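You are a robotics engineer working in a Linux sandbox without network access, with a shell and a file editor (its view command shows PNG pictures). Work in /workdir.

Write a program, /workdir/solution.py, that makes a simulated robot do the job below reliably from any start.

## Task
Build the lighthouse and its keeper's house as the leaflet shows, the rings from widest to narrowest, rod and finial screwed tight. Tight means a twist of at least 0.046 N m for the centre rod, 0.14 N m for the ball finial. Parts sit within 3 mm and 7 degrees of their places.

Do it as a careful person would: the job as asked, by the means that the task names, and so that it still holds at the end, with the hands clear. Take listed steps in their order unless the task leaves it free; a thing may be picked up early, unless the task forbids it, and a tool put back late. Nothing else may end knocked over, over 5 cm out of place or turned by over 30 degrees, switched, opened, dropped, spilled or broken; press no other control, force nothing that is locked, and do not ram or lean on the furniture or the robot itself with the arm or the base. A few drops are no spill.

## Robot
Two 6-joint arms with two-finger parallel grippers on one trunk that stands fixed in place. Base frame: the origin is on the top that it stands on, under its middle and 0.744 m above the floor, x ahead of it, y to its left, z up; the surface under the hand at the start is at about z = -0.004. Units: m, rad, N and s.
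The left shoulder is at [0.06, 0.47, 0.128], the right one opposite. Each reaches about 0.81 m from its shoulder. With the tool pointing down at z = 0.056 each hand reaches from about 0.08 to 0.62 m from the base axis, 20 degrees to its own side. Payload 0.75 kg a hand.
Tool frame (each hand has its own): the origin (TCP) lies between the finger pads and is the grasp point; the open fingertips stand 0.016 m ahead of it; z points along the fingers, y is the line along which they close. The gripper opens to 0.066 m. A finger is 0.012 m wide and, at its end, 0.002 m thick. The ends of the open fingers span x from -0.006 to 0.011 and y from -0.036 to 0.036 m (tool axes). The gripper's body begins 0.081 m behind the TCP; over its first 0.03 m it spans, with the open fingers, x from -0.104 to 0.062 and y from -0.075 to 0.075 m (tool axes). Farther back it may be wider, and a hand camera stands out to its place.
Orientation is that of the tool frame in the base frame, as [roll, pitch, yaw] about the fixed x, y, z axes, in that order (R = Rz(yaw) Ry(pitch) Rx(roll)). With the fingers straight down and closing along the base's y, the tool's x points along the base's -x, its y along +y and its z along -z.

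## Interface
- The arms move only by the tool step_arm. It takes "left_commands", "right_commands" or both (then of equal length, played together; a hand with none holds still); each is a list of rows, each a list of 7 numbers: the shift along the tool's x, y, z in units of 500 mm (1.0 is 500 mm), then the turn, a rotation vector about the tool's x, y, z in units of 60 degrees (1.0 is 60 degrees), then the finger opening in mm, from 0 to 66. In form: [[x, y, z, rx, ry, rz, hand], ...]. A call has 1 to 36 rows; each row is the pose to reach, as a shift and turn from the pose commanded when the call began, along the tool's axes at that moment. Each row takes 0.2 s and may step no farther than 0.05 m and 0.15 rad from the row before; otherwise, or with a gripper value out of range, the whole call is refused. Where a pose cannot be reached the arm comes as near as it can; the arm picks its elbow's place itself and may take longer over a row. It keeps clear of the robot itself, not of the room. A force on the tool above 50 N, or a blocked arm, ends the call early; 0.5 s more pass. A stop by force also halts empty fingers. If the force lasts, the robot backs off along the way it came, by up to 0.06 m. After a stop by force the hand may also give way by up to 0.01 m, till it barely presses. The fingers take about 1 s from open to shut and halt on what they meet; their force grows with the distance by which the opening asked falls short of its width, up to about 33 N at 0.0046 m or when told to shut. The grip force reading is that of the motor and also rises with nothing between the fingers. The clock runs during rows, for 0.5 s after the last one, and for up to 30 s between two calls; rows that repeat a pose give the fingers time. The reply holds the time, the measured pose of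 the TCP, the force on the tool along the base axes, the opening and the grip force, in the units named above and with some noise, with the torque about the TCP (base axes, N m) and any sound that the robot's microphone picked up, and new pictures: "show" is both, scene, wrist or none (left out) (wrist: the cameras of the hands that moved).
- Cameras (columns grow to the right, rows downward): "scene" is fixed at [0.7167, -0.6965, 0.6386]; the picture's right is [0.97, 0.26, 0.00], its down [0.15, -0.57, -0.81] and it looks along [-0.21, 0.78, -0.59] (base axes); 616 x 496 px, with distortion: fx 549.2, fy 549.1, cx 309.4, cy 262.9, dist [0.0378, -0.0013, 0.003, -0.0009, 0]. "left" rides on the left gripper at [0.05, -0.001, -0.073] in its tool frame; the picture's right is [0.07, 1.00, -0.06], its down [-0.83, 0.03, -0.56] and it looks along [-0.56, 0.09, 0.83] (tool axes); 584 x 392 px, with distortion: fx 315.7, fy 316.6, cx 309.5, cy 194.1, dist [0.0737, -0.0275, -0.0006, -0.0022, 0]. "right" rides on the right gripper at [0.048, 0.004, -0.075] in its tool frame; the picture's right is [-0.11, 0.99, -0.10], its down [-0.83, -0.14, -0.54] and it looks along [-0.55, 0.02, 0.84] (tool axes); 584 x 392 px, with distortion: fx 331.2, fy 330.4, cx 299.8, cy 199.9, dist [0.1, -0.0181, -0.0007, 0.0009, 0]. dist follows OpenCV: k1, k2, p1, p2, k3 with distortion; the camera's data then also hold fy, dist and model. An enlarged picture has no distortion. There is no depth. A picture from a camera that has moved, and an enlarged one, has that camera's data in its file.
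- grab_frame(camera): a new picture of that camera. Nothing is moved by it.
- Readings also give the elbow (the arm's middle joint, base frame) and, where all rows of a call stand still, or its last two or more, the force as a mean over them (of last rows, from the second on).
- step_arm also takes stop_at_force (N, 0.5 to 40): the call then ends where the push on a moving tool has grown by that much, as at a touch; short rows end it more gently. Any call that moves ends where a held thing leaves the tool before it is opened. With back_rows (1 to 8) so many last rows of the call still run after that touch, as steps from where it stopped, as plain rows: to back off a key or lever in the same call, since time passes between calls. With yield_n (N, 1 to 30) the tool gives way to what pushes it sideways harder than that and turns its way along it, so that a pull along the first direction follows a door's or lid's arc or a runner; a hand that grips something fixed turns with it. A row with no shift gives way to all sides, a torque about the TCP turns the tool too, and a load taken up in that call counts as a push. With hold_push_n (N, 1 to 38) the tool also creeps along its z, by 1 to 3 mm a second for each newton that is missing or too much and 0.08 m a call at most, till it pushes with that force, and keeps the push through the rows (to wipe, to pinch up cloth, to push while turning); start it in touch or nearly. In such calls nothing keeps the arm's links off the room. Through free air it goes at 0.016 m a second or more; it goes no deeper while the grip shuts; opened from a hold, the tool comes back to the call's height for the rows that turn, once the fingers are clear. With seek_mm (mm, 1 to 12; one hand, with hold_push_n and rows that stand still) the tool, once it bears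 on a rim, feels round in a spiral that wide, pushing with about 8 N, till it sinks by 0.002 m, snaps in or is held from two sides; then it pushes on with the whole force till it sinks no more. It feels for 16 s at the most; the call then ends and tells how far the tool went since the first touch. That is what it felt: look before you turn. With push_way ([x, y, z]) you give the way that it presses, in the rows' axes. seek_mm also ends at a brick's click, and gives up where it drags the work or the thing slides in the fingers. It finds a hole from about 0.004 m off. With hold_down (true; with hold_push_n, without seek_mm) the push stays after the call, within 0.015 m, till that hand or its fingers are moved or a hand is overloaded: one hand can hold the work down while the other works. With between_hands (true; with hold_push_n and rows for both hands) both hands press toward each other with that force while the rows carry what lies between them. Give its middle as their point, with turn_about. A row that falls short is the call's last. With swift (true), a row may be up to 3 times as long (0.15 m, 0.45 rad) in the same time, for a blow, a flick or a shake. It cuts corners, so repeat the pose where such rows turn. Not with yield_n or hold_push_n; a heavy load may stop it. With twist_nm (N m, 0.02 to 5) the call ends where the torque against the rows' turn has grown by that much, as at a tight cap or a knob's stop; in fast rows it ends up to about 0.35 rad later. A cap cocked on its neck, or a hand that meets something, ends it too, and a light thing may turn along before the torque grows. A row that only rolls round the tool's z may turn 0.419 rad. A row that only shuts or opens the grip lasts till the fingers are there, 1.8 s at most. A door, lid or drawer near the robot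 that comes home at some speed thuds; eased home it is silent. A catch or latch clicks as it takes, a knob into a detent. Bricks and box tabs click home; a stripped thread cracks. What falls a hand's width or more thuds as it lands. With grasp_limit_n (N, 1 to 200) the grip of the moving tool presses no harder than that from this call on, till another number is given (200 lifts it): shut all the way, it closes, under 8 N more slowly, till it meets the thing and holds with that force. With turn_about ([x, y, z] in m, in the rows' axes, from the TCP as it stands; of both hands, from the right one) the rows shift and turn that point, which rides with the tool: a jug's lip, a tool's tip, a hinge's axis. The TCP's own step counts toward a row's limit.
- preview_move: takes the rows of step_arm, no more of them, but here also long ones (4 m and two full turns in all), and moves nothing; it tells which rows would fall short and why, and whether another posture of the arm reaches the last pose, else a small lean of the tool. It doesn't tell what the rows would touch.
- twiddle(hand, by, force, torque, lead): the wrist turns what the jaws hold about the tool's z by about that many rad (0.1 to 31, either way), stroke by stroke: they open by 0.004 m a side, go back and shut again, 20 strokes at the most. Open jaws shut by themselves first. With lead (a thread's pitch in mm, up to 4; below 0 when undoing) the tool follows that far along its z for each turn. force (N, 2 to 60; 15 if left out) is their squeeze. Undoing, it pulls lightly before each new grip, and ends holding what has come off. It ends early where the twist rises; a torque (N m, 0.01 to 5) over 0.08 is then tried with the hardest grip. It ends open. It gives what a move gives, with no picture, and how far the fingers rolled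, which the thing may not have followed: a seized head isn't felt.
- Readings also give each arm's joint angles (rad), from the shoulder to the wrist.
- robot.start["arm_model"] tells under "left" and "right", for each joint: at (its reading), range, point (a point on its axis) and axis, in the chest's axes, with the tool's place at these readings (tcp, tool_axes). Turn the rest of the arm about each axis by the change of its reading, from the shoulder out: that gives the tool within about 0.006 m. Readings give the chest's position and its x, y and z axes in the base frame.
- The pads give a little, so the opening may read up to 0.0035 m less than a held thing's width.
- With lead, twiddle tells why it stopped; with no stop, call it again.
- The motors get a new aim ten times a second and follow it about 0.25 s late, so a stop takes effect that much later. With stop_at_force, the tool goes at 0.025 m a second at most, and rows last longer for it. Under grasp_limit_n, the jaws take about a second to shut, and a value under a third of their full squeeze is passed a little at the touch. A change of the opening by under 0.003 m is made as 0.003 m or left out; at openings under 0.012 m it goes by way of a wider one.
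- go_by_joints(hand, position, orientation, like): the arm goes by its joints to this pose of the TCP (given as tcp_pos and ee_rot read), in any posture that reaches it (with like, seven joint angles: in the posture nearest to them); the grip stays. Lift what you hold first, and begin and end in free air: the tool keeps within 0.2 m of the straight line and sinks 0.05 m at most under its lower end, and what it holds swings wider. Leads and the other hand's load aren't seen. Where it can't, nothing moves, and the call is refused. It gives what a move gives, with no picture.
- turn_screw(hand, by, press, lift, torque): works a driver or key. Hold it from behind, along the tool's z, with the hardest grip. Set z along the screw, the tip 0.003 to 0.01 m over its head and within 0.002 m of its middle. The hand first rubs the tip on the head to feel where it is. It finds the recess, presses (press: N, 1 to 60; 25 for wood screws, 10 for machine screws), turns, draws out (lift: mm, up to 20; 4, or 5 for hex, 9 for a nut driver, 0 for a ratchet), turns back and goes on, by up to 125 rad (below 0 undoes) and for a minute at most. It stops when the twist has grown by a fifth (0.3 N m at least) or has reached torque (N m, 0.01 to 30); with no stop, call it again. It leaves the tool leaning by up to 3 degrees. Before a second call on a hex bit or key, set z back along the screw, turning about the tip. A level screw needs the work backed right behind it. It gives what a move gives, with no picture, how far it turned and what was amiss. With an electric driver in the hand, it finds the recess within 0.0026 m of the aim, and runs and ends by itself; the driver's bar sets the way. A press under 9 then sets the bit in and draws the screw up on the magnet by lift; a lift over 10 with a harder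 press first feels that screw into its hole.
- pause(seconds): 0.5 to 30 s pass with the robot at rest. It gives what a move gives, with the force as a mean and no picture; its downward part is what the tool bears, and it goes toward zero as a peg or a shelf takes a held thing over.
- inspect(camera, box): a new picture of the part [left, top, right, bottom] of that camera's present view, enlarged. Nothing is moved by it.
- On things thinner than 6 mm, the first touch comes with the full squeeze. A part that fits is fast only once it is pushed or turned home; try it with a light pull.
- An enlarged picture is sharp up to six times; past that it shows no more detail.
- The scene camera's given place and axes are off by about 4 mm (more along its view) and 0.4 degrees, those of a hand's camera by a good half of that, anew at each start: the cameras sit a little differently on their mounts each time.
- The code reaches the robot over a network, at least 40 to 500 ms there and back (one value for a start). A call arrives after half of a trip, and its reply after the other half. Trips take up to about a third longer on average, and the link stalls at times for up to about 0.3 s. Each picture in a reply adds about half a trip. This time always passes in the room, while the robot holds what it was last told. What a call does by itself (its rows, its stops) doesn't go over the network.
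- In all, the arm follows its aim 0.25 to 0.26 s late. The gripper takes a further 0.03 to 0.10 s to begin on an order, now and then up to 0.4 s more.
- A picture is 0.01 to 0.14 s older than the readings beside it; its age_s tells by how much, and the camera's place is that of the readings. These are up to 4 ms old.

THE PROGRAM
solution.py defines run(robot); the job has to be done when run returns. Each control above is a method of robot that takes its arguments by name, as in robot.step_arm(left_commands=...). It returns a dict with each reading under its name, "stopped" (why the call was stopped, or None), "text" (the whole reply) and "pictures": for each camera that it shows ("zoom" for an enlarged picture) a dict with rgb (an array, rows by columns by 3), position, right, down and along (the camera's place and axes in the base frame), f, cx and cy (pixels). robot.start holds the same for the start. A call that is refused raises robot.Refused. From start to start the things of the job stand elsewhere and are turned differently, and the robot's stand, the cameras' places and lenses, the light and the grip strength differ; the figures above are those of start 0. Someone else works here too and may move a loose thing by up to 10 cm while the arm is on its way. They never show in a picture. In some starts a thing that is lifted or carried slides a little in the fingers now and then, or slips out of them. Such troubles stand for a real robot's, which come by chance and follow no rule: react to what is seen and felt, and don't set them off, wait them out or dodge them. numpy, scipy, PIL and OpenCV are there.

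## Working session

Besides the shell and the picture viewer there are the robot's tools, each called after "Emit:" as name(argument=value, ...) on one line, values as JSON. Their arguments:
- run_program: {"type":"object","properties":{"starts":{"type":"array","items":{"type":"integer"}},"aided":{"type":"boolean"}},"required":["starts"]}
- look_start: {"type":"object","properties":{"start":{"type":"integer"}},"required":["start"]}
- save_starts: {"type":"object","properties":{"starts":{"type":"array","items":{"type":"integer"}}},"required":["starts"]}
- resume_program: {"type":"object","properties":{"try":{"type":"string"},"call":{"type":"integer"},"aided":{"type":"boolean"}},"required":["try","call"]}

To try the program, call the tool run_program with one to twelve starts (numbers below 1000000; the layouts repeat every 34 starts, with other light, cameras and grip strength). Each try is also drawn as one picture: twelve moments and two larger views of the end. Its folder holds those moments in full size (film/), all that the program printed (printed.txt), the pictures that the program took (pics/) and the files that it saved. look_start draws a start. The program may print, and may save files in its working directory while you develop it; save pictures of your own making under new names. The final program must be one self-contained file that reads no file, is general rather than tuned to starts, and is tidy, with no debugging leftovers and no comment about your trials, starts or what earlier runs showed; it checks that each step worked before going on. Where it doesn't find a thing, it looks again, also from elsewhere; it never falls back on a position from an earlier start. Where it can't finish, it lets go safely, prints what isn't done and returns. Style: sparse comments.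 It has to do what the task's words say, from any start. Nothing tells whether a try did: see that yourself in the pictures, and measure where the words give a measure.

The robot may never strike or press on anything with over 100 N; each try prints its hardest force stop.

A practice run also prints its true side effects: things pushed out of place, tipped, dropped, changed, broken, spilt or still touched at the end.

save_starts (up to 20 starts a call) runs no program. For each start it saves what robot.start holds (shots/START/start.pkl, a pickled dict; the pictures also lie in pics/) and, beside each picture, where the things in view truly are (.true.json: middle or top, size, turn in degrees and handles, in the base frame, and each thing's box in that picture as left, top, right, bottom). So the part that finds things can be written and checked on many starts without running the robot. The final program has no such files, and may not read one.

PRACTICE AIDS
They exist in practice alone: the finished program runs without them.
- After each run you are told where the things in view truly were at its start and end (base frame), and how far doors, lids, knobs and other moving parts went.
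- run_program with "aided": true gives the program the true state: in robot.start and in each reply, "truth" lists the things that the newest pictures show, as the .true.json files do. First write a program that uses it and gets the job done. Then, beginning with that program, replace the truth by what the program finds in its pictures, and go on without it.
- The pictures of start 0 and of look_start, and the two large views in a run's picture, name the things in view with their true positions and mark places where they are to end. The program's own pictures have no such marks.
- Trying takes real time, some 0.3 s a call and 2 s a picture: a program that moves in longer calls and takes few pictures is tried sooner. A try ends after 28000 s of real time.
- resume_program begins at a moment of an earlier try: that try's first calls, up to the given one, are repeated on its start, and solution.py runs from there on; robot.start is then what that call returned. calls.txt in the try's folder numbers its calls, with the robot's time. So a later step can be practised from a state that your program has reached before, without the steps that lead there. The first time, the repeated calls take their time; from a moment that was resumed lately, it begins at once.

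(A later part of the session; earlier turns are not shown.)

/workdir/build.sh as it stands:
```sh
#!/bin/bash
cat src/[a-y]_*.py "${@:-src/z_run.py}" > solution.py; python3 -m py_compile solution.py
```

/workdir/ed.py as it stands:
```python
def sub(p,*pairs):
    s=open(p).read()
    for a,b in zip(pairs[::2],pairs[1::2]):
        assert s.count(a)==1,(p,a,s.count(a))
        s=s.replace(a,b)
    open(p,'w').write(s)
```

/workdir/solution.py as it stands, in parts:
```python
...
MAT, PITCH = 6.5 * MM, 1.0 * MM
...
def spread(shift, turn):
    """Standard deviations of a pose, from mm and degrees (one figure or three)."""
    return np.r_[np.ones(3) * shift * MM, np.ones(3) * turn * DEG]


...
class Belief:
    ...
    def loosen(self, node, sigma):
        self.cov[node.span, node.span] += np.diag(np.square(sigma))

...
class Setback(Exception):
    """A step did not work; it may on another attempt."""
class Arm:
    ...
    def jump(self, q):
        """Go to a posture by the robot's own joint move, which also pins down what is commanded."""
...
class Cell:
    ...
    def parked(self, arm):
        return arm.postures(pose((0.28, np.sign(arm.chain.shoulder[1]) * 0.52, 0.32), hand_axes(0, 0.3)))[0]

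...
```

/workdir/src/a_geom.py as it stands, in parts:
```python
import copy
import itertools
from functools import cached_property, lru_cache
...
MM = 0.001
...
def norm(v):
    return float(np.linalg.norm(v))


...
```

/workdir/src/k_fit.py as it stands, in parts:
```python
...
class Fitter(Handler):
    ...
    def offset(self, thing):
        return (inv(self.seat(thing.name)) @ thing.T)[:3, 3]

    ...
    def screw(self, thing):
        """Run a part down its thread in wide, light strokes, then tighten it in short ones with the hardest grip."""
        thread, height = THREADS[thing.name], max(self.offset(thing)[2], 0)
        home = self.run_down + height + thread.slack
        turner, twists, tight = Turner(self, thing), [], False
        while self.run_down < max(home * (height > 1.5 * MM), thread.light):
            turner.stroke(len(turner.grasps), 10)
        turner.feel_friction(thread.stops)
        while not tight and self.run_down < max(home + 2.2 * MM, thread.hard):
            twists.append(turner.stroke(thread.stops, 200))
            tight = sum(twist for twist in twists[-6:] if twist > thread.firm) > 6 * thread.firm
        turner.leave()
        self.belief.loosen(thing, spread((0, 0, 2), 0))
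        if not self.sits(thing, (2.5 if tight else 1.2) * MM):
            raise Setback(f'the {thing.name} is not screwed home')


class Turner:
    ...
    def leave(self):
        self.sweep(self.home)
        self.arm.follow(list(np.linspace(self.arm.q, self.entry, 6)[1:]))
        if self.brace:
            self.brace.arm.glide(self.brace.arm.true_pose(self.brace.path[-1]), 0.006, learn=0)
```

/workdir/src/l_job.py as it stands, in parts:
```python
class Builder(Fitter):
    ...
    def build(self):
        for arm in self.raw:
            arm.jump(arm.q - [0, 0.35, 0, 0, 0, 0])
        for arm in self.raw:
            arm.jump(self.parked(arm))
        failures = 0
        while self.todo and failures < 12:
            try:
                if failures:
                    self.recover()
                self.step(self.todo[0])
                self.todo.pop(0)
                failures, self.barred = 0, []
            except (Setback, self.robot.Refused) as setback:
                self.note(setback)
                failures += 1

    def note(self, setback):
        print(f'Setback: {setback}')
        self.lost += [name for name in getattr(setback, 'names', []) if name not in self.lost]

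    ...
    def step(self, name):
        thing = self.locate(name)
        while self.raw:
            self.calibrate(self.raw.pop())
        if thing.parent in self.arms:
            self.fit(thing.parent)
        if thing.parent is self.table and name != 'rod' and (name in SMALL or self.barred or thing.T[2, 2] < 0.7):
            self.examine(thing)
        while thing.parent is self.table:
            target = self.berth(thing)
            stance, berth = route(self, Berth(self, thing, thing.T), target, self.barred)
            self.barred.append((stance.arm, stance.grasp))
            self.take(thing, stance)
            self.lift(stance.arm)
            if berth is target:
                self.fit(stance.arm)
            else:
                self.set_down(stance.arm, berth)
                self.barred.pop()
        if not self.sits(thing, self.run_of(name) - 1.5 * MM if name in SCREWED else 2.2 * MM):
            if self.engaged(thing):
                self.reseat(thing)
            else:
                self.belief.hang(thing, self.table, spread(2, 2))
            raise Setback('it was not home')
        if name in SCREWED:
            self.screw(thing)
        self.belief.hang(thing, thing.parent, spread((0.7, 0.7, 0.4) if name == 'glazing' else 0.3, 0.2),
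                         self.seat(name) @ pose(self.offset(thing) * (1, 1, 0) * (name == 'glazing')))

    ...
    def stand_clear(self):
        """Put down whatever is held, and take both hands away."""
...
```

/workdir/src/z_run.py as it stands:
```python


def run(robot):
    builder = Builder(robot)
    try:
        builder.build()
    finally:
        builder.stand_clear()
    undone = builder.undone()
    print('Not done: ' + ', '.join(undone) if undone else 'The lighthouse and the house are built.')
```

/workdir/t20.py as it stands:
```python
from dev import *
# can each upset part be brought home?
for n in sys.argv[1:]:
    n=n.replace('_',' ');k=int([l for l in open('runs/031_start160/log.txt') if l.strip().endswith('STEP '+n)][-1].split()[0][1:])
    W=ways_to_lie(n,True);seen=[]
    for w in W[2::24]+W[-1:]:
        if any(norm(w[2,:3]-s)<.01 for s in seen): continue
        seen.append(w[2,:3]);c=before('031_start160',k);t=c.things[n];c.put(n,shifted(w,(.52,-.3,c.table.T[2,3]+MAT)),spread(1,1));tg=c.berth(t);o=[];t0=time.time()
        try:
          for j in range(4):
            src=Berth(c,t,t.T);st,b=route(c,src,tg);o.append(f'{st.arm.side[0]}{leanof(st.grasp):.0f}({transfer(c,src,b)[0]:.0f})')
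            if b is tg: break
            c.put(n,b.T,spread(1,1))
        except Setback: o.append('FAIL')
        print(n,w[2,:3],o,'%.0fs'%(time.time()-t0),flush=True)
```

```bash
cd /workdir; cat v/t20.txt | tail -n +9; pkill -f t20.py; cat st.sh; for s in 162 164 169; do echo == $s; ./st.sh 031_start$s; done
```

```text
roof [ 0.   -0.69 -0.73] ['FAIL'] 261s
chimney [-1.  0.  0.] ['r72(3)'] 3s
#!/bin/bash
grep -E '^#.*(stroke|TURNER|SETB|examined|sits|STEP (rod|fin)|DONE (rod|fin))' runs/$1/log.txt | sed -E 's/ t[0-9]+ r[0-9]+ stroke//; s/ +/ /g' | cut -c1-130
== 162
#233 t329 r534 examined chimney tilt 1 -> 0
#286 t390 r646 STEP rod
#342 t496 r843 TURNER h 5.2 left 120.0 home 7 lean 50 brace [11.4 2.2 22.2]
#349 10 1-15 tz 0.27/0.29 run 0.29 w11.0 sq12 [0.8 0.4 4.6] rock [452.9 -51.9] 84.0
#356 10 1-15 tz 0.28/0.27 run 0.58 w11.0 sq12 [0.8 0.4 4.4] rock [452.9 -52.4] 84.0
#363 10 1-15 tz 0.29/0.29 run 0.87 w11.0 sq12 [0.9 0.4 4.1] rock [453.3 -52.9] 84.0
#370 10 1-15 tz 0.26/0.28 run 1.17 w11.0 sq12 [0.9 0.4 3.9] rock [453.4 -53. ] 84.0
#377 10 1-15 tz 0.31/0.27 run 1.46 w11.0 sq10 [0.9 0.4 3.6] rock [453.5 -52.9] 84.0
#384 10 1-15 tz 0.28/0.26 run 1.75 w11.0 sq11 [0.9 0.4 3.4] rock [453.8 -52.7] 84.0
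#391 10 1-15 tz 0.29/0.26 run 2.04 w11.2 sq10 [0.9 0.4 3.1] rock [454.4 -52.7] 84.0
#398 10 1-15 tz 0.29/0.25 run 2.33 w11.0 sq10 [0.9 0.4 2.8] rock [454.7 -52.3] 84.0
#405 10 1-15 tz 0.26/0.26 run 2.62 w10.8 sq13 [0.9 0.4 2.6] rock [455.1 -52.6] 84.0
#412 10 1-15 tz 0.27/0.26 run 2.92 w11.0 sq12 [0.9 0.4 2.3] rock [455.7 -52.4] 84.0
#419 10 1-15 tz 0.28/0.27 run 3.21 w11.0 sq12 [0.9 0.4 2. ] rock [456.5 -52.1] 84.0
#426 10 1-15 tz 0.30/0.27 run 3.50 w11.0 sq12 [0.9 0.4 1.7] rock [457.3 -52. ] 84.0
#433 10 1-15 tz 0.28/0.26 run 3.79 w11.0 sq12 [0.9 0.4 1.4] rock [458.2 -52. ] 84.0
#440 10 1-15 tz 0.25/0.26 run 4.08 w11.0 sq11 [0.9 0.4 1. ] rock [458.8 -51.7] 84.0
#447 10 1-15 tz 0.34/0.25 run 4.37 w11.0 sq11 [0.9 0.4 0.7] rock [459.6 -51.9] 84.0
#454 10 1-15 tz 0.32/0.25 run 4.67 w11.0 sq12 [0.9 0.4 0.4] rock [460.8 -52. ] 84.0
#461 10 1-15 tz 0.33/0.26 run 4.96 w11.0 sq11 [0.9 0.4 0.1] rock [462. -52.4] 84.0
#468 10 1-15 tz 0.24/0.25 run 5.25 w11.2 sq11 [0.9 0.4 0. ] rock [462.7 -52.5] 84.0
#475 10 1-15 tz 0.33/0.26 run 5.54 w11.0 sq11 [ 0.9 0.4 -0. ] rock [463.9 -52.6] 84.0
#486 200 2-12 tz 0.30/0.23 run 5.75 w10.3 sq31 [ 0.9 0.4 -0.2] rock [464.5 -50.6] 84.0
#493 200 2-12 tz 0.28/0.22 run 5.96 w10.3 sq31 [ 0.9 0.4 -0.1] rock [464.5 -50.4] 84.0
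#500 200 2-12 tz 0.22/0.24 run 6.17 w10.3 sq32 [ 0.9 0.4 -0.1] rock [465.2 -50. ] 84.0
#507 200 2-12 tz 0.31/0.24 run 6.37 w10.3 sq31 [ 0.9 0.4 -0.1] rock [465.6 -49.8] 84.0
#514 200 2-12 tz 0.22/0.25 run 6.58 w10.3 sq31 [ 0.9 0.4 -0.1] rock [465.7 -49.6] 84.0
#521 200 2-12 tz 0.33/0.24 run 6.79 w10.3 sq31 [ 0.9 0.4 -0.2] rock [465.8 -49.3] 84.0
#528 200 2-12 tz 0.23/0.24 run 7.00 w10.3 sq31 [ 0.9 0.4 -0.1] rock [465.8 -49.7] 84.0
#535 200 2-12 tz 0.30/0.24 run 7.21 w10.3 sq31 [ 0.9 0.4 -0.1] rock [465.9 -49.6] 84.0
#542 200 2-12 tz 0.19/0.24 run 7.42 w10.3 sq31 [ 0.9 0.4 -0.2] rock [465.9 -49.3] 84.0
#549 200 2-12 tz 0.25/0.25 run 7.62 w10.3 sq31 [ 0.9 0.4 -0.1] rock [466.1 -49.6] 84.0
#556 200 2-12 tz 0.32/0.25 run 7.83 w10.3 sq31 [ 0.9 0.4 -0. ] rock [466.3 -49.6] 84.0
#563 200 2-12 tz 0.31/0.25 run 8.04 w10.3 sq31 [ 0.9 0.4 -0. ] rock [466.3 -49.4] 84.0
#570 200 2-12 tz 0.25/0.25 run 8.25 w10.3 sq31 [ 0.9 0.4 -0.1] rock [466.2 -49.1] 84.0
#577 200 2-12 tz 0.30/0.25 run 8.46 w10.3 sq31 [ 0.9 0.4 -0. ] rock [466.5 -49.5] 84.0
#584 200 2-12 tz 0.31/0.25 run 8.67 w10.3 sq31 [ 0.9 0.4 -0. ] rock [466.4 -49.6] 84.0
#589 t1047 r4587 DONE rod [ 0. -0. 0.] rock [462. -49.6] 78.3
#971 t1710 r5690 STEP finial
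#984 t1757 r5737 examined finial tilt 0 -> 1
#1029 t1859 r5944 TURNER h 6.3 left 112.5 home 7 lean 60 brace [-2.6 -3.4 18.9]
#1036 10 1-14 tz 0.34/0.26 run 0.27 w21.1 sq8 [ 0.4 -0.2 6.1] rock [462.1 -50.3] 78.0
#1043 10 1-14 tz 0.34/0.27 run 0.54 w21.1 sq10 [ 0.4 -0.2 5.8] rock [462. -50.2] 78.0
#1050 10 1-14 tz 0.33/0.26 run 0.81 w21.4 sq10 [ 0.3 -0.2 5.4] rock [462.1 -50.2] 78.0
#1057 10 1-14 tz 0.22/0.28 run 1.08 w21.8 sq9 [ 0.4 -0.2 5.4] rock [461.7 -50. ] 77.8
#1064 10 1-14 tz 0.33/0.28 run 1.35 w21.1 sq8 [ 0.4 -0.2 5.2] rock [461.6 -49.9] 77.6
#1071 10 1-14 tz 0.35/0.28 run 1.62 w21.1 sq9 [ 0.4 -0.2 4.9] rock [461.5 -49.8] 77.5
#1078 10 1-14 tz 0.28/0.28 run 1.90 w21.1 sq9 [ 0.4 -0.1 4.7] rock [461.4 -49.8] 77.3
#1085 10 1-14 tz 0.32/0.28 run 2.17 w21.1 sq9 [ 0.4 -0.1 4.4] rock [461.3 -49.8] 77.2
#1092 10 1-14 tz 0.26/0.28 run 2.44 w21.1 sq8 [ 0.4 -0.1 4. ] rock [461.2 -49.8] 77.2
#1099 10 1-14 tz 0.34/0.28 run 2.71 w21.1 sq9 [ 0.4 -0.1 3.7] rock [461.2 -49.6] 77.1
#1106 10 1-14 tz 0.31/0.28 run 2.98 w21.1 sq9 [ 0.4 -0.1 3.4] rock [461.3 -49.6] 77.1
#1113 10 1-14 tz 0.36/0.28 run 3.25 w21.1 sq8 [ 0.4 -0.1 3.1] rock [461. -49.4] 77.0
#1120 10 1-14 tz 0.28/0.28 run 3.52 w21.6 sq8 [ 0.4 -0.1 2.8] rock [461.1 -49.6] 76.9
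#1127 10 1-14 tz 0.31/0.29 run 3.79 w21.1 sq8 [ 0.5 -0.1 2.6] rock [461. -49.7] 76.7
#1134 10 1-14 tz 0.32/0.28 run 4.06 w21.1 sq8 [ 0.5 -0. 2.3] rock [461. -49.5] 76.7
#1141 10 1-14 tz 0.32/0.28 run 4.33 w21.1 sq8 [ 0.5 -0. 1.9] rock [460.6 -49.4] 76.6
#1148 10 1-14 tz 0.37/0.29 run 4.60 w21.1 sq9 [ 0.5 -0. 1.5] rock [460.4 -49.1] 76.5
#1155 10 1-14 tz 0.36/0.29 run 4.88 w21.8 sq9 [ 0.5 -0. 1.3] rock [460.5 -49.2] 76.5
#1162 10 1-14 tz 0.26/0.29 run 5.15 w21.1 sq8 [0.5 0. 1.2] rock [460.8 -49.5] 76.4
#1169 10 1-14 tz 0.35/0.29 run 5.42 w21.1 sq9 [0.5 0. 1.2] rock [461. -49.3] 76.4
#1176 10 1-14 tz 0.43/0.29 run 5.69 w21.8 sq10 [0.5 0. 1.1] rock [461.2 -49.3] 76.4
#1187 200 4-10 tz 0.32/0.21 run 5.81 w20.7 sq31 [ 0.5 -0. 1.2] rock [461.3 -49.6] 76.4
#1194 200 4-10 tz 0.55/0.23 run 5.94 w20.5 sq31 [ 0.5 -0. 1.2] rock [461.5 -49.7] 76.5
#1201 200 4-10 tz 0.39/0.22 run 6.06 w20.9 sq31 [ 0.5 -0. 1.2] rock [461.5 -49.6] 76.5
#1208 200 4-10 tz 0.44/0.23 run 6.19 w20.9 sq31 [ 0.5 -0. 1.2] rock [462. -49.7] 76.6
#1213 t2302 r10222 DONE finial [0. 0. 0.] rock [460. -51.5] 76.9
== 164
#188 t292 r466 examined chimney tilt 0 -> 0
#237 t350 r580 STEP rod
#290 t458 r746 TURNER h 5.7 right 127.5 home 10 lean 50 brace [-1.2 1. 17.3]
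#297 10 1-16 tz 0.22/0.26 run 0.31 w10.0 sq12 [0.8 0.2 5.7] rock [436.9 -98. ] 96.2
#304 10 1-16 tz 0.26/0.28 run 0.62 w10.3 sq8 [0.8 0.2 5.4] rock [437.4 -97.6] 96.2
#311 10 1-16 tz 0.26/0.29 run 0.94 w10.3 sq11 [0.8 0.2 5.1] rock [437.7 -97.5] 96.2
#318 10 1-16 tz 0.24/0.29 run 1.25 w10.3 sq12 [0.9 0.2 4.7] rock [437.8 -97.3] 96.2
#325 10 1-16 tz 0.25/0.29 run 1.56 w10.0 sq10 [0.9 0.2 4.4] rock [437.9 -97.1] 96.2
#332 10 1-16 tz 0.25/0.29 run 1.87 w10.0 sq9 [0.9 0.2 4.1] rock [438. -96.9] 96.2
#339 10 1-16 tz 0.25/0.29 run 2.19 w10.0 sq10 [0.9 0.2 3.8] rock [438.2 -96.8] 96.2
#346 10 1-16 tz 0.29/0.28 run 2.50 w9.7 sq16 [0.9 0.2 3.4] rock [438.5 -96.6] 96.2
#353 10 1-16 tz 0.24/0.28 run 2.81 w10.0 sq13 [0.9 0.2 3.1] rock [438.3 -96.6] 96.2
#360 10 1-16 tz 0.27/0.28 run 3.12 w10.0 sq12 [0.9 0.2 2.8] rock [438.2 -96.5] 96.2
#367 10 1-16 tz 0.27/0.28 run 3.44 w10.0 sq13 [0.9 0.2 2.5] rock [437.9 -96.6] 96.2
#374 10 1-16 tz 0.25/0.29 run 3.75 w10.0 sq15 [0.9 0.2 2.2] rock [438.2 -96.5] 96.2
#381 10 1-16 tz 0.25/0.28 run 4.06 w10.0 sq12 [0.9 0.2 1.9] rock [438.1 -96.6] 96.2
#388 10 1-16 tz 0.25/0.29 run 4.37 w10.0 sq12 [0.9 0.2 1.6] rock [437.8 -96.5] 96.2
#395 10 1-16 tz 0.25/0.28 run 4.69 w10.0 sq11 [0.9 0.2 1.2] rock [438. -96.3] 96.2
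#402 10 1-16 tz 0.29/0.28 run 5.00 w10.0 sq10 [0.9 0.2 0.9] rock [438. -96.2] 96.2
#409 10 1-16 tz 0.25/0.28 run 5.31 w10.0 sq12 [0.9 0.2 0.6] rock [438. -96.2] 96.2
#416 10 1-16 tz 0.27/0.28 run 5.62 w10.0 sq13 [0.9 0.2 0.3] rock [437.7 -96.2] 96.2
#423 10 1-16 tz 0.25/0.29 run 5.94 w10.3 sq10 [ 0.9 0.2 -0. ] rock [437.7 -96.2] 96.2
#434 200 5-15 tz 0.21/0.25 run 6.15 w9.5 sq34 [ 0.9 0.2 -0.1] rock [437.8 -96.2] 96.2
#441 200 5-15 tz 0.26/0.25 run 6.35 w9.7 sq32 [ 0.9 0.2 -0.2] rock [437.7 -96.4] 96.2
#448 200 5-15 tz 0.25/0.25 run 6.56 w9.7 sq33 [ 0.9 0.1 -0.2] rock [437.6 -96.5] 96.2
#455 200 5-15 tz 0.23/0.26 run 6.77 w9.5 sq33 [ 0.9 0.1 -0.3] rock [437.8 -96.3] 96.2
#462 200 5-15 tz 0.30/0.26 run 6.98 w9.5 sq33 [ 0.9 0.1 -0.4] rock [437.7 -96.3] 96.2
#469 200 5-15 tz 0.29/0.26 run 7.19 w9.5 sq33 [ 0.9 0.1 -0.5] rock [437.5 -96.4] 96.2
#476 200 5-15 tz 0.25/0.28 run 7.40 w9.5 sq33 [ 0.9 0.1 -0.5] rock [437.7 -96.5] 96.2
#483 200 5-15 tz 0.31/0.27 run 7.60 w9.5 sq33 [ 0.9 0.1 -0.6] rock [437.7 -96.4] 96.2
#490 200 5-15 tz 0.31/0.27 run 7.81 w9.5 sq33 [ 0.9 0.1 -0.6] rock [437.8 -96.3] 96.2
#497 200 5-15 tz 0.38/0.28 run 8.02 w9.5 sq33 [ 0.9 0.1 -0.7] rock [437.8 -96.3] 96.2
#504 200 5-15 tz 0.24/0.28 run 8.23 w9.5 sq33 [ 0.9 0.1 -0.7] rock [437.8 -96.3] 96.2
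#511 200 5-15 tz 0.38/0.28 run 8.44 w9.5 sq33 [ 0.9 0.1 -0.7] rock [437.9 -96.2] 96.2
#518 200 5-15 tz 0.32/0.28 run 8.65 w9.5 sq33 [ 0.9 0.1 -0.7] rock [437.8 -96.2] 96.2
#524 t1005 r3966 DONE rod [0. 0. 0.] rock [435.6 -97.1] 95.8
#864 t1639 r4921 STEP finial
#875 t1677 r4957 examined finial tilt 0 -> 1
#922 t1772 r5155 TURNER h 7.2 left 112.5 home 7 lean 60 brace [ 5.1 1.1 18.3]
#929 10 1-14 tz 0.31/0.34 run 0.27 w19.7 sq8 [ 0. -0.2 7.2] rock [434.2 -96.3] 95.7
#936 10 1-14 tz 0.20/0.32 run 0.54 w20.3 sq8 [-0. -0.2 7.1] rock [434.3 -96.2] 95.7
#943 10 1-14 tz 0.28/0.31 run 0.81 w20.3 sq8 [-0. -0.3 6.8] rock [434.5 -96.5] 95.7
#950 10 1-14 tz 0.32/0.30 run 1.08 w19.7 sq9 [-0. -0.3 6.7] rock [434.7 -96.3] 95.7
#957 10 1-14 tz 0.28/0.31 run 1.35 w20.0 sq9 [-0. -0.3 6.4] rock [434.8 -96.3] 95.7
#964 10 1-14 tz 0.30/0.32 run 1.62 w20.5 sq8 [-0. -0.3 6.2] rock [434.8 -96.3] 95.7
#971 10 1-14 tz 0.31/0.31 run 1.90 w19.7 sq8 [-0. -0.3 6. ] rock [434.9 -96.2] 95.7
#978 10 1-14 tz 0.29/0.32 run 2.17 w20.0 sq8 [ 0. -0.4 5.8] rock [434.9 -95.9] 95.7
#985 10 1-14 tz 0.28/0.32 run 2.44 w20.5 sq8 [ 0. -0.4 5.6] rock [435.2 -96.1] 95.7
#992 10 1-14 tz 0.26/0.32 run 2.71 w19.7 sq8 [ 0. -0.4 5.3] rock [435.3 -95.9] 95.7
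#999 10 1-14 tz 0.29/0.32 run 2.98 w20.0 sq8 [ 0. -0.4 5.1] rock [435.4 -95.8] 95.7
#1006 10 1-14 tz 0.30/0.32 run 3.25 w20.5 sq8 [ 0.1 -0.4 4.9] rock [435.6 -95.9] 95.7
#1013 10 1-14 tz 0.34/0.31 run 3.52 w20.0 sq8 [ 0.1 -0.4 4.6] rock [435.5 -95.9] 95.7
#1020 10 1-14 tz 0.30/0.32 run 3.79 w19.7 sq8 [ 0.1 -0.4 4.3] rock [435.6 -95.7] 95.9
#1027 10 1-14 tz 0.32/0.31 run 4.06 w20.0 sq8 [ 0.1 -0.4 3.9] rock [435.6 -95.6] 96.2
#1034 10 1-14 tz 0.31/0.32 run 4.33 w20.3 sq8 [ 0.1 -0.4 3.5] rock [435.7 -95.7] 96.4
#1041 10 1-14 tz 0.31/0.32 run 4.60 w19.7 sq8 [ 0.2 -0.4 3.1] rock [435.8 -95.7] 96.6
#1048 10 1-14 tz 0.27/0.31 run 4.88 w20.0 sq8 [ 0.2 -0.4 2.9] rock [436.3 -96. ] 96.8
#1055 10 1-14 tz 0.30/0.31 run 5.15 w20.3 sq8 [ 0.2 -0.4 2.6] rock [436.5 -96. ] 96.9
#1062 10 1-14 tz 0.29/0.31 run 5.42 w19.7 sq8 [ 0.2 -0.4 2.4] rock [436.6 -96. ] 97.1
#1069 10 1-14 tz 0.31/0.31 run 5.69 w20.0 sq8 [ 0.2 -0.4 2.1] rock [436.9 -96. ] 97.3
#1076 10 1-14 tz 0.35/0.31 run 5.96 w20.3 sq8 [ 0.2 -0.4 1.9] rock [437. -96.] 97.4
#1083 10 1-14 tz 0.27/0.31 run 6.23 w19.7 sq9 [ 0.2 -0.4 1.6] rock [437. -95.9] 97.5
#1090 10 1-14 tz 0.31/0.31 run 6.50 w19.7 sq8 [ 0.2 -0.4 1.4] rock [437. -95.9] 97.5
#1097 10 1-14 tz 0.37/0.31 run 6.77 w20.3 sq9 [ 0.2 -0.4 1.4] rock [437.2 -95.9] 97.6
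#1108 200 4-10 tz 0.37/0.22 run 6.90 w19.4 sq33 [ 0.2 -0.4 1.5] rock [438. -95.7] 97.7
#1115 200 4-10 tz 0.49/0.28 run 7.02 w19.2 sq34 [ 0.2 -0.4 1.4] rock [438.3 -95.4] 97.7
#1122 200 4-10 tz 0.55/0.29 run 7.15 w19.2 sq33 [ 0.3 -0.4 1.4] rock [438.4 -95.1] 97.7
#1127 t2306 r9069 DONE finial [-0. -0. 0.] rock [437.7 -97. ] 97.7
== 169
#163 t258 r402 examined chimney tilt 0 -> 0
#208 t307 r500 STEP rod
#260 t415 r681 TURNER h 5.4 left 157.5 home 10 lean 50 brace [-2. -2.3 17.6]
#267 10 1-20 tz 0.28/0.27 run 0.40 w11.0 sq13 [0.8 0.3 5.1] rock [479.7 30.4] 94.0
#274 10 1-20 tz 0.28/0.28 run 0.79 w10.9 sq12 [0.8 0.3 4.7] rock [480.2 30.7] 94.0
#281 10 1-20 tz 0.33/0.28 run 1.19 w11.0 sq12 [0.8 0.3 4.3] rock [481. 30.9] 94.0
#288 10 1-20 tz 0.31/0.28 run 1.58 w11.0 sq10 [0.8 0.3 3.9] rock [481.7 30.8] 94.0
#295 10 1-20 tz 0.31/0.27 run 1.98 w10.8 sq11 [0.8 0.3 3.5] rock [482.7 31.2] 94.0
#302 10 1-20 tz 0.30/0.28 run 2.37 w10.9 sq12 [0.8 0.3 3. ] rock [483.3 31.5] 94.0
#309 10 1-20 tz 0.30/0.28 run 2.77 w11.0 sq13 [0.8 0.3 2.6] rock [483.6 31.8] 94.0
#316 10 1-20 tz 0.29/0.28 run 3.17 w10.7 sq12 [0.8 0.3 2.2] rock [483.9 31.9] 94.0
#323 10 1-20 tz 0.28/0.28 run 3.56 w10.9 sq12 [0.8 0.3 1.8] rock [484. 32.1] 94.0
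#330 10 1-20 tz 0.28/0.28 run 3.96 w10.9 sq12 [0.8 0.3 1.4] rock [484. 32.1] 94.0
#337 10 1-20 tz 0.22/0.28 run 4.35 w11.0 sq12 [0.8 0.3 1. ] rock [484.2 32.1] 94.0
#344 10 1-20 tz 0.28/0.28 run 4.75 w10.8 sq9 [0.8 0.3 0.6] rock [484.4 32.3] 94.0
#351 10 1-20 tz 0.31/0.28 run 5.15 w10.8 sq12 [0.8 0.3 0.1] rock [484.5 32.5] 94.0
#358 10 1-20 tz 0.30/0.28 run 5.54 w10.9 sq14 [ 0.8 0.3 -0. ] rock [484.8 32.8] 94.0
#365 10 1-20 tz 0.38/0.28 run 5.94 w10.9 sq11 [ 0.8 0.3 -0.1] rock [485.2 32.9] 94.0
#376 200 5-15 tz 0.22/0.24 run 6.15 w10.2 sq33 [ 0.8 0.3 -0.2] rock [485.4 33.9] 94.0
#383 200 5-15 tz 0.20/0.23 run 6.35 w10.3 sq33 [ 0.8 0.3 -0.3] rock [485.7 34.2] 94.0
#390 200 5-15 tz 0.22/0.24 run 6.56 w10.3 sq33 [ 0.8 0.3 -0.3] rock [486. 34.5] 94.0
#397 200 5-15 tz 0.19/0.26 run 6.77 w10.3 sq33 [ 0.8 0.3 -0.3] rock [486. 34.7] 94.0
#404 200 5-15 tz 0.10/0.26 run 6.98 w10.2 sq33 [ 0.8 0.3 -0.3] rock [485.9 35. ] 94.0
#411 200 5-15 tz 0.17/0.26 run 7.19 w10.3 sq33 [ 0.8 0.3 -0.4] rock [485.5 35.3] 94.0
#418 200 5-15 tz 0.29/0.26 run 7.40 w10.3 sq33 [ 0.8 0.3 -0.4] rock [485.5 35.5] 94.0
#425 200 5-15 tz 0.26/0.26 run 7.60 w10.3 sq33 [ 0.8 0.3 -0.3] rock [485.7 35.4] 94.0
#432 200 5-15 tz 0.23/0.26 run 7.81 w10.3 sq32 [ 0.8 0.3 -0.3] rock [485.8 35.6] 94.0
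#439 200 5-15 tz -0.08/0.27 run 8.02 w10.3 sq33 [ 0.8 0.3 -0.4] rock [485.8 35.7] 94.0
#446 200 5-15 tz 0.27/0.27 run 8.23 w10.3 sq33 [ 0.8 0.3 -0.3] rock [485.7 35.8] 94.0
#453 200 5-15 tz 0.21/0.27 run 8.44 w10.3 sq32 [ 0.8 0.3 -0.3] rock [485.7 36. ] 94.0
#460 200 5-15 tz 0.25/0.26 run 8.65 w10.3 sq33 [ 0.8 0.3 -0.3] rock [485.8 36. ] 94.0
#465 t898 r3671 DONE rod [0. 0. 0.] rock [483.5 33.1] 90.8
#904 t1673 r4981 STEP finial
#916 t1711 r5017 examined finial tilt 0 -> 1
#969 t1797 r5214 TURNER h 6.9 left 150.0 home 10 lean 50 brace [ 7.9 3.6 18.1]
#976 10 1-19 tz 0.28/0.32 run 0.38 w21.7 sq9 [ 0. -0.3 6.6] rock [482.8 33.9] 90.9
#983 10 1-19 tz 0.31/0.31 run 0.75 w21.1 sq9 [ 0. -0.3 6.2] rock [482.8 33.9] 90.9
#990 10 1-19 tz 0.30/0.30 run 1.12 w21.1 sq8 [ 0. -0.3 5.9] rock [482.8 34.1] 90.9
#997 10 1-19 tz 0.31/0.28 run 1.50 w21.6 sq9 [ 0. -0.3 5.4] rock [482.9 34.1] 90.9
#1004 10 1-19 tz 0.33/0.28 run 1.88 w21.8 sq8 [ 0.1 -0.3 5.1] rock [483. 34.2] 90.9
#1011 10 1-19 tz 0.32/0.28 run 2.25 w21.1 sq8 [ 0.1 -0.2 4.7] rock [482.9 34.3] 90.9
#1018 10 1-19 tz 0.32/0.28 run 2.62 w21.0 sq9 [ 0.1 -0.2 4.3] rock [483. 34.3] 90.9
#1025 10 1-19 tz 0.33/0.28 run 3.00 w21.6 sq8 [ 0.1 -0.3 3.9] rock [483.1 34.4] 90.9
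#1032 10 1-19 tz 0.25/0.28 run 3.37 w21.8 sq8 [ 0.1 -0.3 3.5] rock [483.1 34.5] 90.9
#1039 10 1-19 tz 0.32/0.28 run 3.75 w21.1 sq9 [ 0.1 -0.3 3.1] rock [483.2 34.4] 90.9
#1046 10 1-19 tz 0.30/0.28 run 4.12 w21.4 sq9 [ 0.1 -0.3 2.8] rock [483.2 34.4] 90.9
#1053 10 1-19 tz 0.32/0.28 run 4.50 w21.8 sq8 [ 0.2 -0.3 2.4] rock [483.3 34.4] 90.9
#1060 10 1-19 tz 0.31/0.28 run 4.88 w21.1 sq10 [ 0.2 -0.3 2.2] rock [483.4 34.5] 90.9
#1067 10 1-19 tz 0.29/0.28 run 5.25 w21.0 sq9 [ 0.2 -0.4 1.9] rock [483.7 34.3] 90.9
#1074 10 1-19 tz 0.28/0.28 run 5.63 w21.4 sq9 [ 0.2 -0.4 1.6] rock [484.2 34.2] 90.9
#1081 10 1-19 tz 0.40/0.28 run 6.00 w21.5 sq10 [ 0.2 -0.4 1.4] rock [484.2 34.4] 90.9
#1088 10 1-19 tz 0.35/0.28 run 6.38 w21.4 sq8 [ 0.2 -0.4 1.4] rock [484.5 34.5] 90.9
#1099 200 7-13 tz 0.44/0.21 run 6.50 w20.5 sq33 [ 0.2 -0.4 1.3] rock [484.1 34.6] 90.8
#1106 200 7-13 tz 0.50/0.21 run 6.63 w20.6 sq34 [ 0.2 -0.4 1.3] rock [484. 34.8] 90.8
#1113 200 7-13 tz 0.37/0.20 run 6.75 w21.0 sq33 [ 0.2 -0.3 1.3] rock [484.4 34.7] 90.8
#1118 t2168 r9092 DONE finial [ 0. -0. 0.] rock [484.4 34.8] 89.6
```

```bash
cd /workdir; cat ed.py lint.py | head -60; python3 - <<'E'
import ed
ed.sub('src/k_fit.py',"""        turner.leave()
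        self.belief.loosen(thing, spread((0, 0, 2), 0))
""","""        turner.leave()
        print(f'The {thing.name} has had {self.run_down / PITCH:.1f} turns, '
              f'the last with twists of {np.round(twists[-6:], 2).tolist()} N m.')
        self.belief.loosen(thing, spread((0, 0, 2), 0))
""")
ed.sub('src/l_job.py',"""        for arm in self.raw:
            arm.jump(arm.q - [0, 0.35, 0, 0, 0, 0])
        for arm in self.raw:
            arm.jump(self.parked(arm))
        failures = 0
""","""        with contextlib.suppress(self.robot.Refused):
            for arm in self.raw:
                arm.jump(arm.q - [0, 0.35, 0, 0, 0, 0])
            for arm in self.raw:
                arm.jump(self.parked(arm))
        failures = 0
""","""            except (Setback, self.robot.Refused) as setback:
                self.note(setback)
                failures += 1
""","""            except Exception as setback:
                self.note(setback)
                failures += 1
""","""            except (Setback, self.robot.Refused) as setback:
                self.note(setback)

    def undone""","""            except Exception as setback:
                self.note(setback)

    def undone""","""        print(f'Setback: {setback}')
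""","""        print(f'{type(setback).__name__}: {setback}')
""","""            raise Setback('it was not home')
""","""            raise Setback(f'the {name} was not home')
""","""            self.screw(thing)
        self.belief.hang""","""            self.screw(thing)
        print(f'The {name} is in place, {norm(self.offset(thing)) / MM:.1f} mm off.')
        self.belief.hang""")
ed.sub('src/a_geom.py',"import copy\n","import contextlib\nimport copy\n")
ed.sub('src/z_run.py',"""    try:
        builder.build()
    finally:
        builder.stand_clear()
""","""    builder.build()
    builder.stand_clear()
""")
E
./build.sh; python3 lint.py; cat dry.py | head -50; grep -n '#' solution.py
```

```text
def sub(p,*pairs):
    s=open(p).read()
    for a,b in zip(pairs[::2],pairs[1::2]):
        assert s.count(a)==1,(p,a,s.count(a))
        s=s.replace(a,b)
    open(p,'w').write(s)
import ast,builtins,sys
src=open('solution.py').read();tree=ast.parse(src)
defined=set(dir(builtins));attrs=set();used_attrs={}
for n in ast.walk(tree):
    if isinstance(n,(ast.FunctionDef,ast.ClassDef)): defined.add(n.name);attrs.add(n.name)
    elif isinstance(n,ast.arg): defined.add(n.arg)
    elif isinstance(n,ast.keyword): attrs.add(n.arg)
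    elif isinstance(n,ast.alias): defined.add((n.asname or n.name).split('.')[0])
    elif isinstance(n,ast.ExceptHandler): defined.add(n.name)
    elif isinstance(n,ast.Name) and isinstance(n.ctx,ast.Store): defined.add(n.id);attrs.add(n.id)
    elif isinstance(n,ast.Attribute) and isinstance(n.ctx,ast.Store): attrs.add(n.attr)
loads=set()
for n in ast.walk(tree):
    if isinstance(n,ast.Name) and isinstance(n.ctx,ast.Load):
        loads.add(n.id)
        if n.id not in defined: print('undefined',n.id,n.lineno)
    if isinstance(n,ast.Attribute) and isinstance(n.ctx,ast.Load):
        loads.add(n.attr)
        if isinstance(n.value,ast.Name) and n.value.id in('self','arm','cell','thing','stance','berth') and n.attr not in attrs: print('attr?',n.attr,n.lineno)
print('unused:',[n.name for n in ast.walk(tree) if isinstance(n,(ast.FunctionDef,ast.ClassDef)) and n.name not in loads and not n.name.startswith('__')])
print('long:',[k+1 for k,l in enumerate(src.split('\n')) if len(l)>120][:12])
attr? min 663
attr? max 663
unused: []
long: []
# dry.py RUN_startN CALL : runs solution.py's (dev build) run() on a stub robot with perfect sight from that checkpoint
import sys,os,glob,pickle
run_,n_=sys.argv[1],int(sys.argv[2]);os.makedirs('/tmp/dry/'+run_,exist_ok=True);os.chdir('/tmp/dry/'+run_)
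exec(compile(open('/workdir/solution.py').read(),'/workdir/solution.py','exec'))
f_=max([f for f in glob.glob(f'/workdir/runs/{run_}/ck*.pkl') if int(f.split('/ck')[-1][:-4])<=n_],key=lambda f:int(f.split('/ck')[-1][:-4]))
R0=pickle.load(open(f'/workdir/runs/{run_}/log.pkl','rb'))['log'][0][2]
class Stub:
    Refused=ZeroDivisionError;start={'clock':0}
    def reply(s,Q):
        r=dict(R0,stopped=None,text='')
        for a in c_.arms:
            q,w=Q.get(a,(a.q,a.width));T=a.chain.fk(q)
            r.update({a.side+'_tcp_pos':T[:3,3],a.side+'_ee_rot':Rotation.from_matrix(T[:3,:3]).as_euler('xyz'),a.side+'_joint angles':np.insert(q,2,0),a.side+'_width':w*MM,a.side+'_finger_force':10})
        return r
    def step_arm(s,**k):
        Q={}
        for a in c_.arms:
            if a.side+'_commands' in k:
                row=k[a.side+'_commands'][-1];f=sys._getframe();w=row[6];q=None
                while f:
                    if f.f_code.co_name=='follow' and q is None: q=f.f_locals['path'][-1]
                    if f.f_code.co_name=='take' and 'stance' in f.f_locals: s.w=f.f_locals['stance'].width-1
                    f=f.f_back
                Q[a]=(a.q if q is None else q,w or getattr(s,'w',20))
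        return s.reply(Q)
    def go_by_joints(s,hand,like,**k): return s.reply({a:(np.delete(like,2),a.width) for a in c_.arms if a.side==hand})
    def pause(s,**k): return s.reply({})
    def inspect(s,camera,box): return dict(pictures=dict(zoom=dict(rgb=np.zeros((392,584,3)),f=600,cx=300,cy=200)))
def resumed(robot,Base):
    global c_
    class Blind(hooked(Base)):
        def look(s,cam,things,P=None,st=()): return {t:types.SimpleNamespace(merit=1,count=99) for t in things}
        def search(s,names): return []
        def examine(s,t): s.views_of(t,t.point(t.shape.corners.mean(0)))
        def let_go(s,arm,st,base,T,sg):
            f=sys._getframe(1);super().let_go(arm,st,base,f.f_locals['berth'].T if f.f_code.co_name=='set_down' else T,sg)
        def study_all(s,*a): return []
    c_=Blind(robot,f_);return c_
run(Stub());print(''.join(l[:150] for l in open('log.txt') if not l.startswith('    ') or 'File' in l)[-int(os.environ.get('N',1500)):])
311:# In the leaflet's order: each part, what it sits on, where, and how far what goes into it stands above that place.
642:        # A sharpened picture has a weaker edge of the opposite sense on each side of a true one.
1294:# The fingertips' heights over a part's foot, the best first; how far ahead of the TCP its axis lies; its width (mm).
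1439:            # Righting an upset part is worth it even where it takes two more moves to go on.
1678:            # The finial's plain outline fits the lens too, so it has the last choice.
1880:# slack: how far past its seen height a part is run down lightly; light, hard: the least run with each grip, as heights
1881:# can be misjudged; stops: half of a hard stroke; firm: a twist that counts (N m).
```

```bash
cd /workdir; ./build.sh exp/hook.py exp/full.py; time N=700 timeout 550 python3 dry.py 031_start169 170 | cut -c1-150 | tail -32; ./build.sh; rm -rf old/src_r034; cp -r src old/src_r034; df -h /workdir | tail -1; du -sh runs
```

```text
The chimney is in place, 0.1 mm off.
The rod has had 8.6 turns, the last with twists of [0.0, 0.0, 0.0, 0.0, 0.0, 0.0] N m.
The rod is in place, 0.0 mm off.
The ring 1 is in place, 0.0 mm off.
The ring 2 is in place, 0.0 mm off.
The ring 3 is in place, 0.0 mm off.
The ring 4 is in place, 0.0 mm off.
The ring 5 is in place, 0.0 mm off.
The ring 6 is in place, 0.0 mm off.
The ring 7 is in place, 0.0 mm off.
The gallery is in place, 0.0 mm off.
The lens is in place, 0.0 mm off.
The glazing is in place, 0.0 mm off.
The cap is in place, 0.0 mm off.
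The finial has had 7.8 turns, the last with twists of [0.0, 0.0, 0.0, 0.0, 0.0, 0.0] N m.
The finial is in place, 0.0 mm off.
 [478.6  30.8] 94.3
#667 t1 r95 stroke 200 6-12 tz 0.10/0.10 run 7.13 w21.7 sq10 [ 0. -0.  0.] rock [478.6  30.8] 94.3
#672 t1 r95 stroke 200 6-12 tz 0.10/0.10 run 7.25 w21.7 sq10 [ 0. -0.  0.] rock [478.6  30.8] 94.3
#677 t1 r95 stroke 200 6-12 tz 0.10/0.10 run 7.38 w21.7 sq10 [ 0. -0.  0.] rock [478.6  30.8] 94.3
#682 t1 r95 stroke 200 6-12 tz 0.10/0.10 run 7.50 w21.7 sq10 [ 0. -0.  0.] rock [478.6  30.8] 94.3
#687 t1 r95 stroke 200 6-12 tz 0.10/0.10 run 7.63 w21.7 sq10 [ 0. -0.  0.] rock [478.6  30.8] 94.3
#692 t1 r96 stroke 200 6-12 tz 0.10/0.10 run 7.75 w21.7 sq10 [ 0. -0.  0.] rock [478.6  30.8] 94.3
#695 t1 r96 DONE finial [ 0. -0.  0.] rock [478.6  30.8] 94.3
#698 t1 r96 FINISHED []

/dev/vda        252G  9.4G   72G  12% /
6.2G	runs
real	1m36.198s
user	1m35.823s
sys	0m0.137s
```

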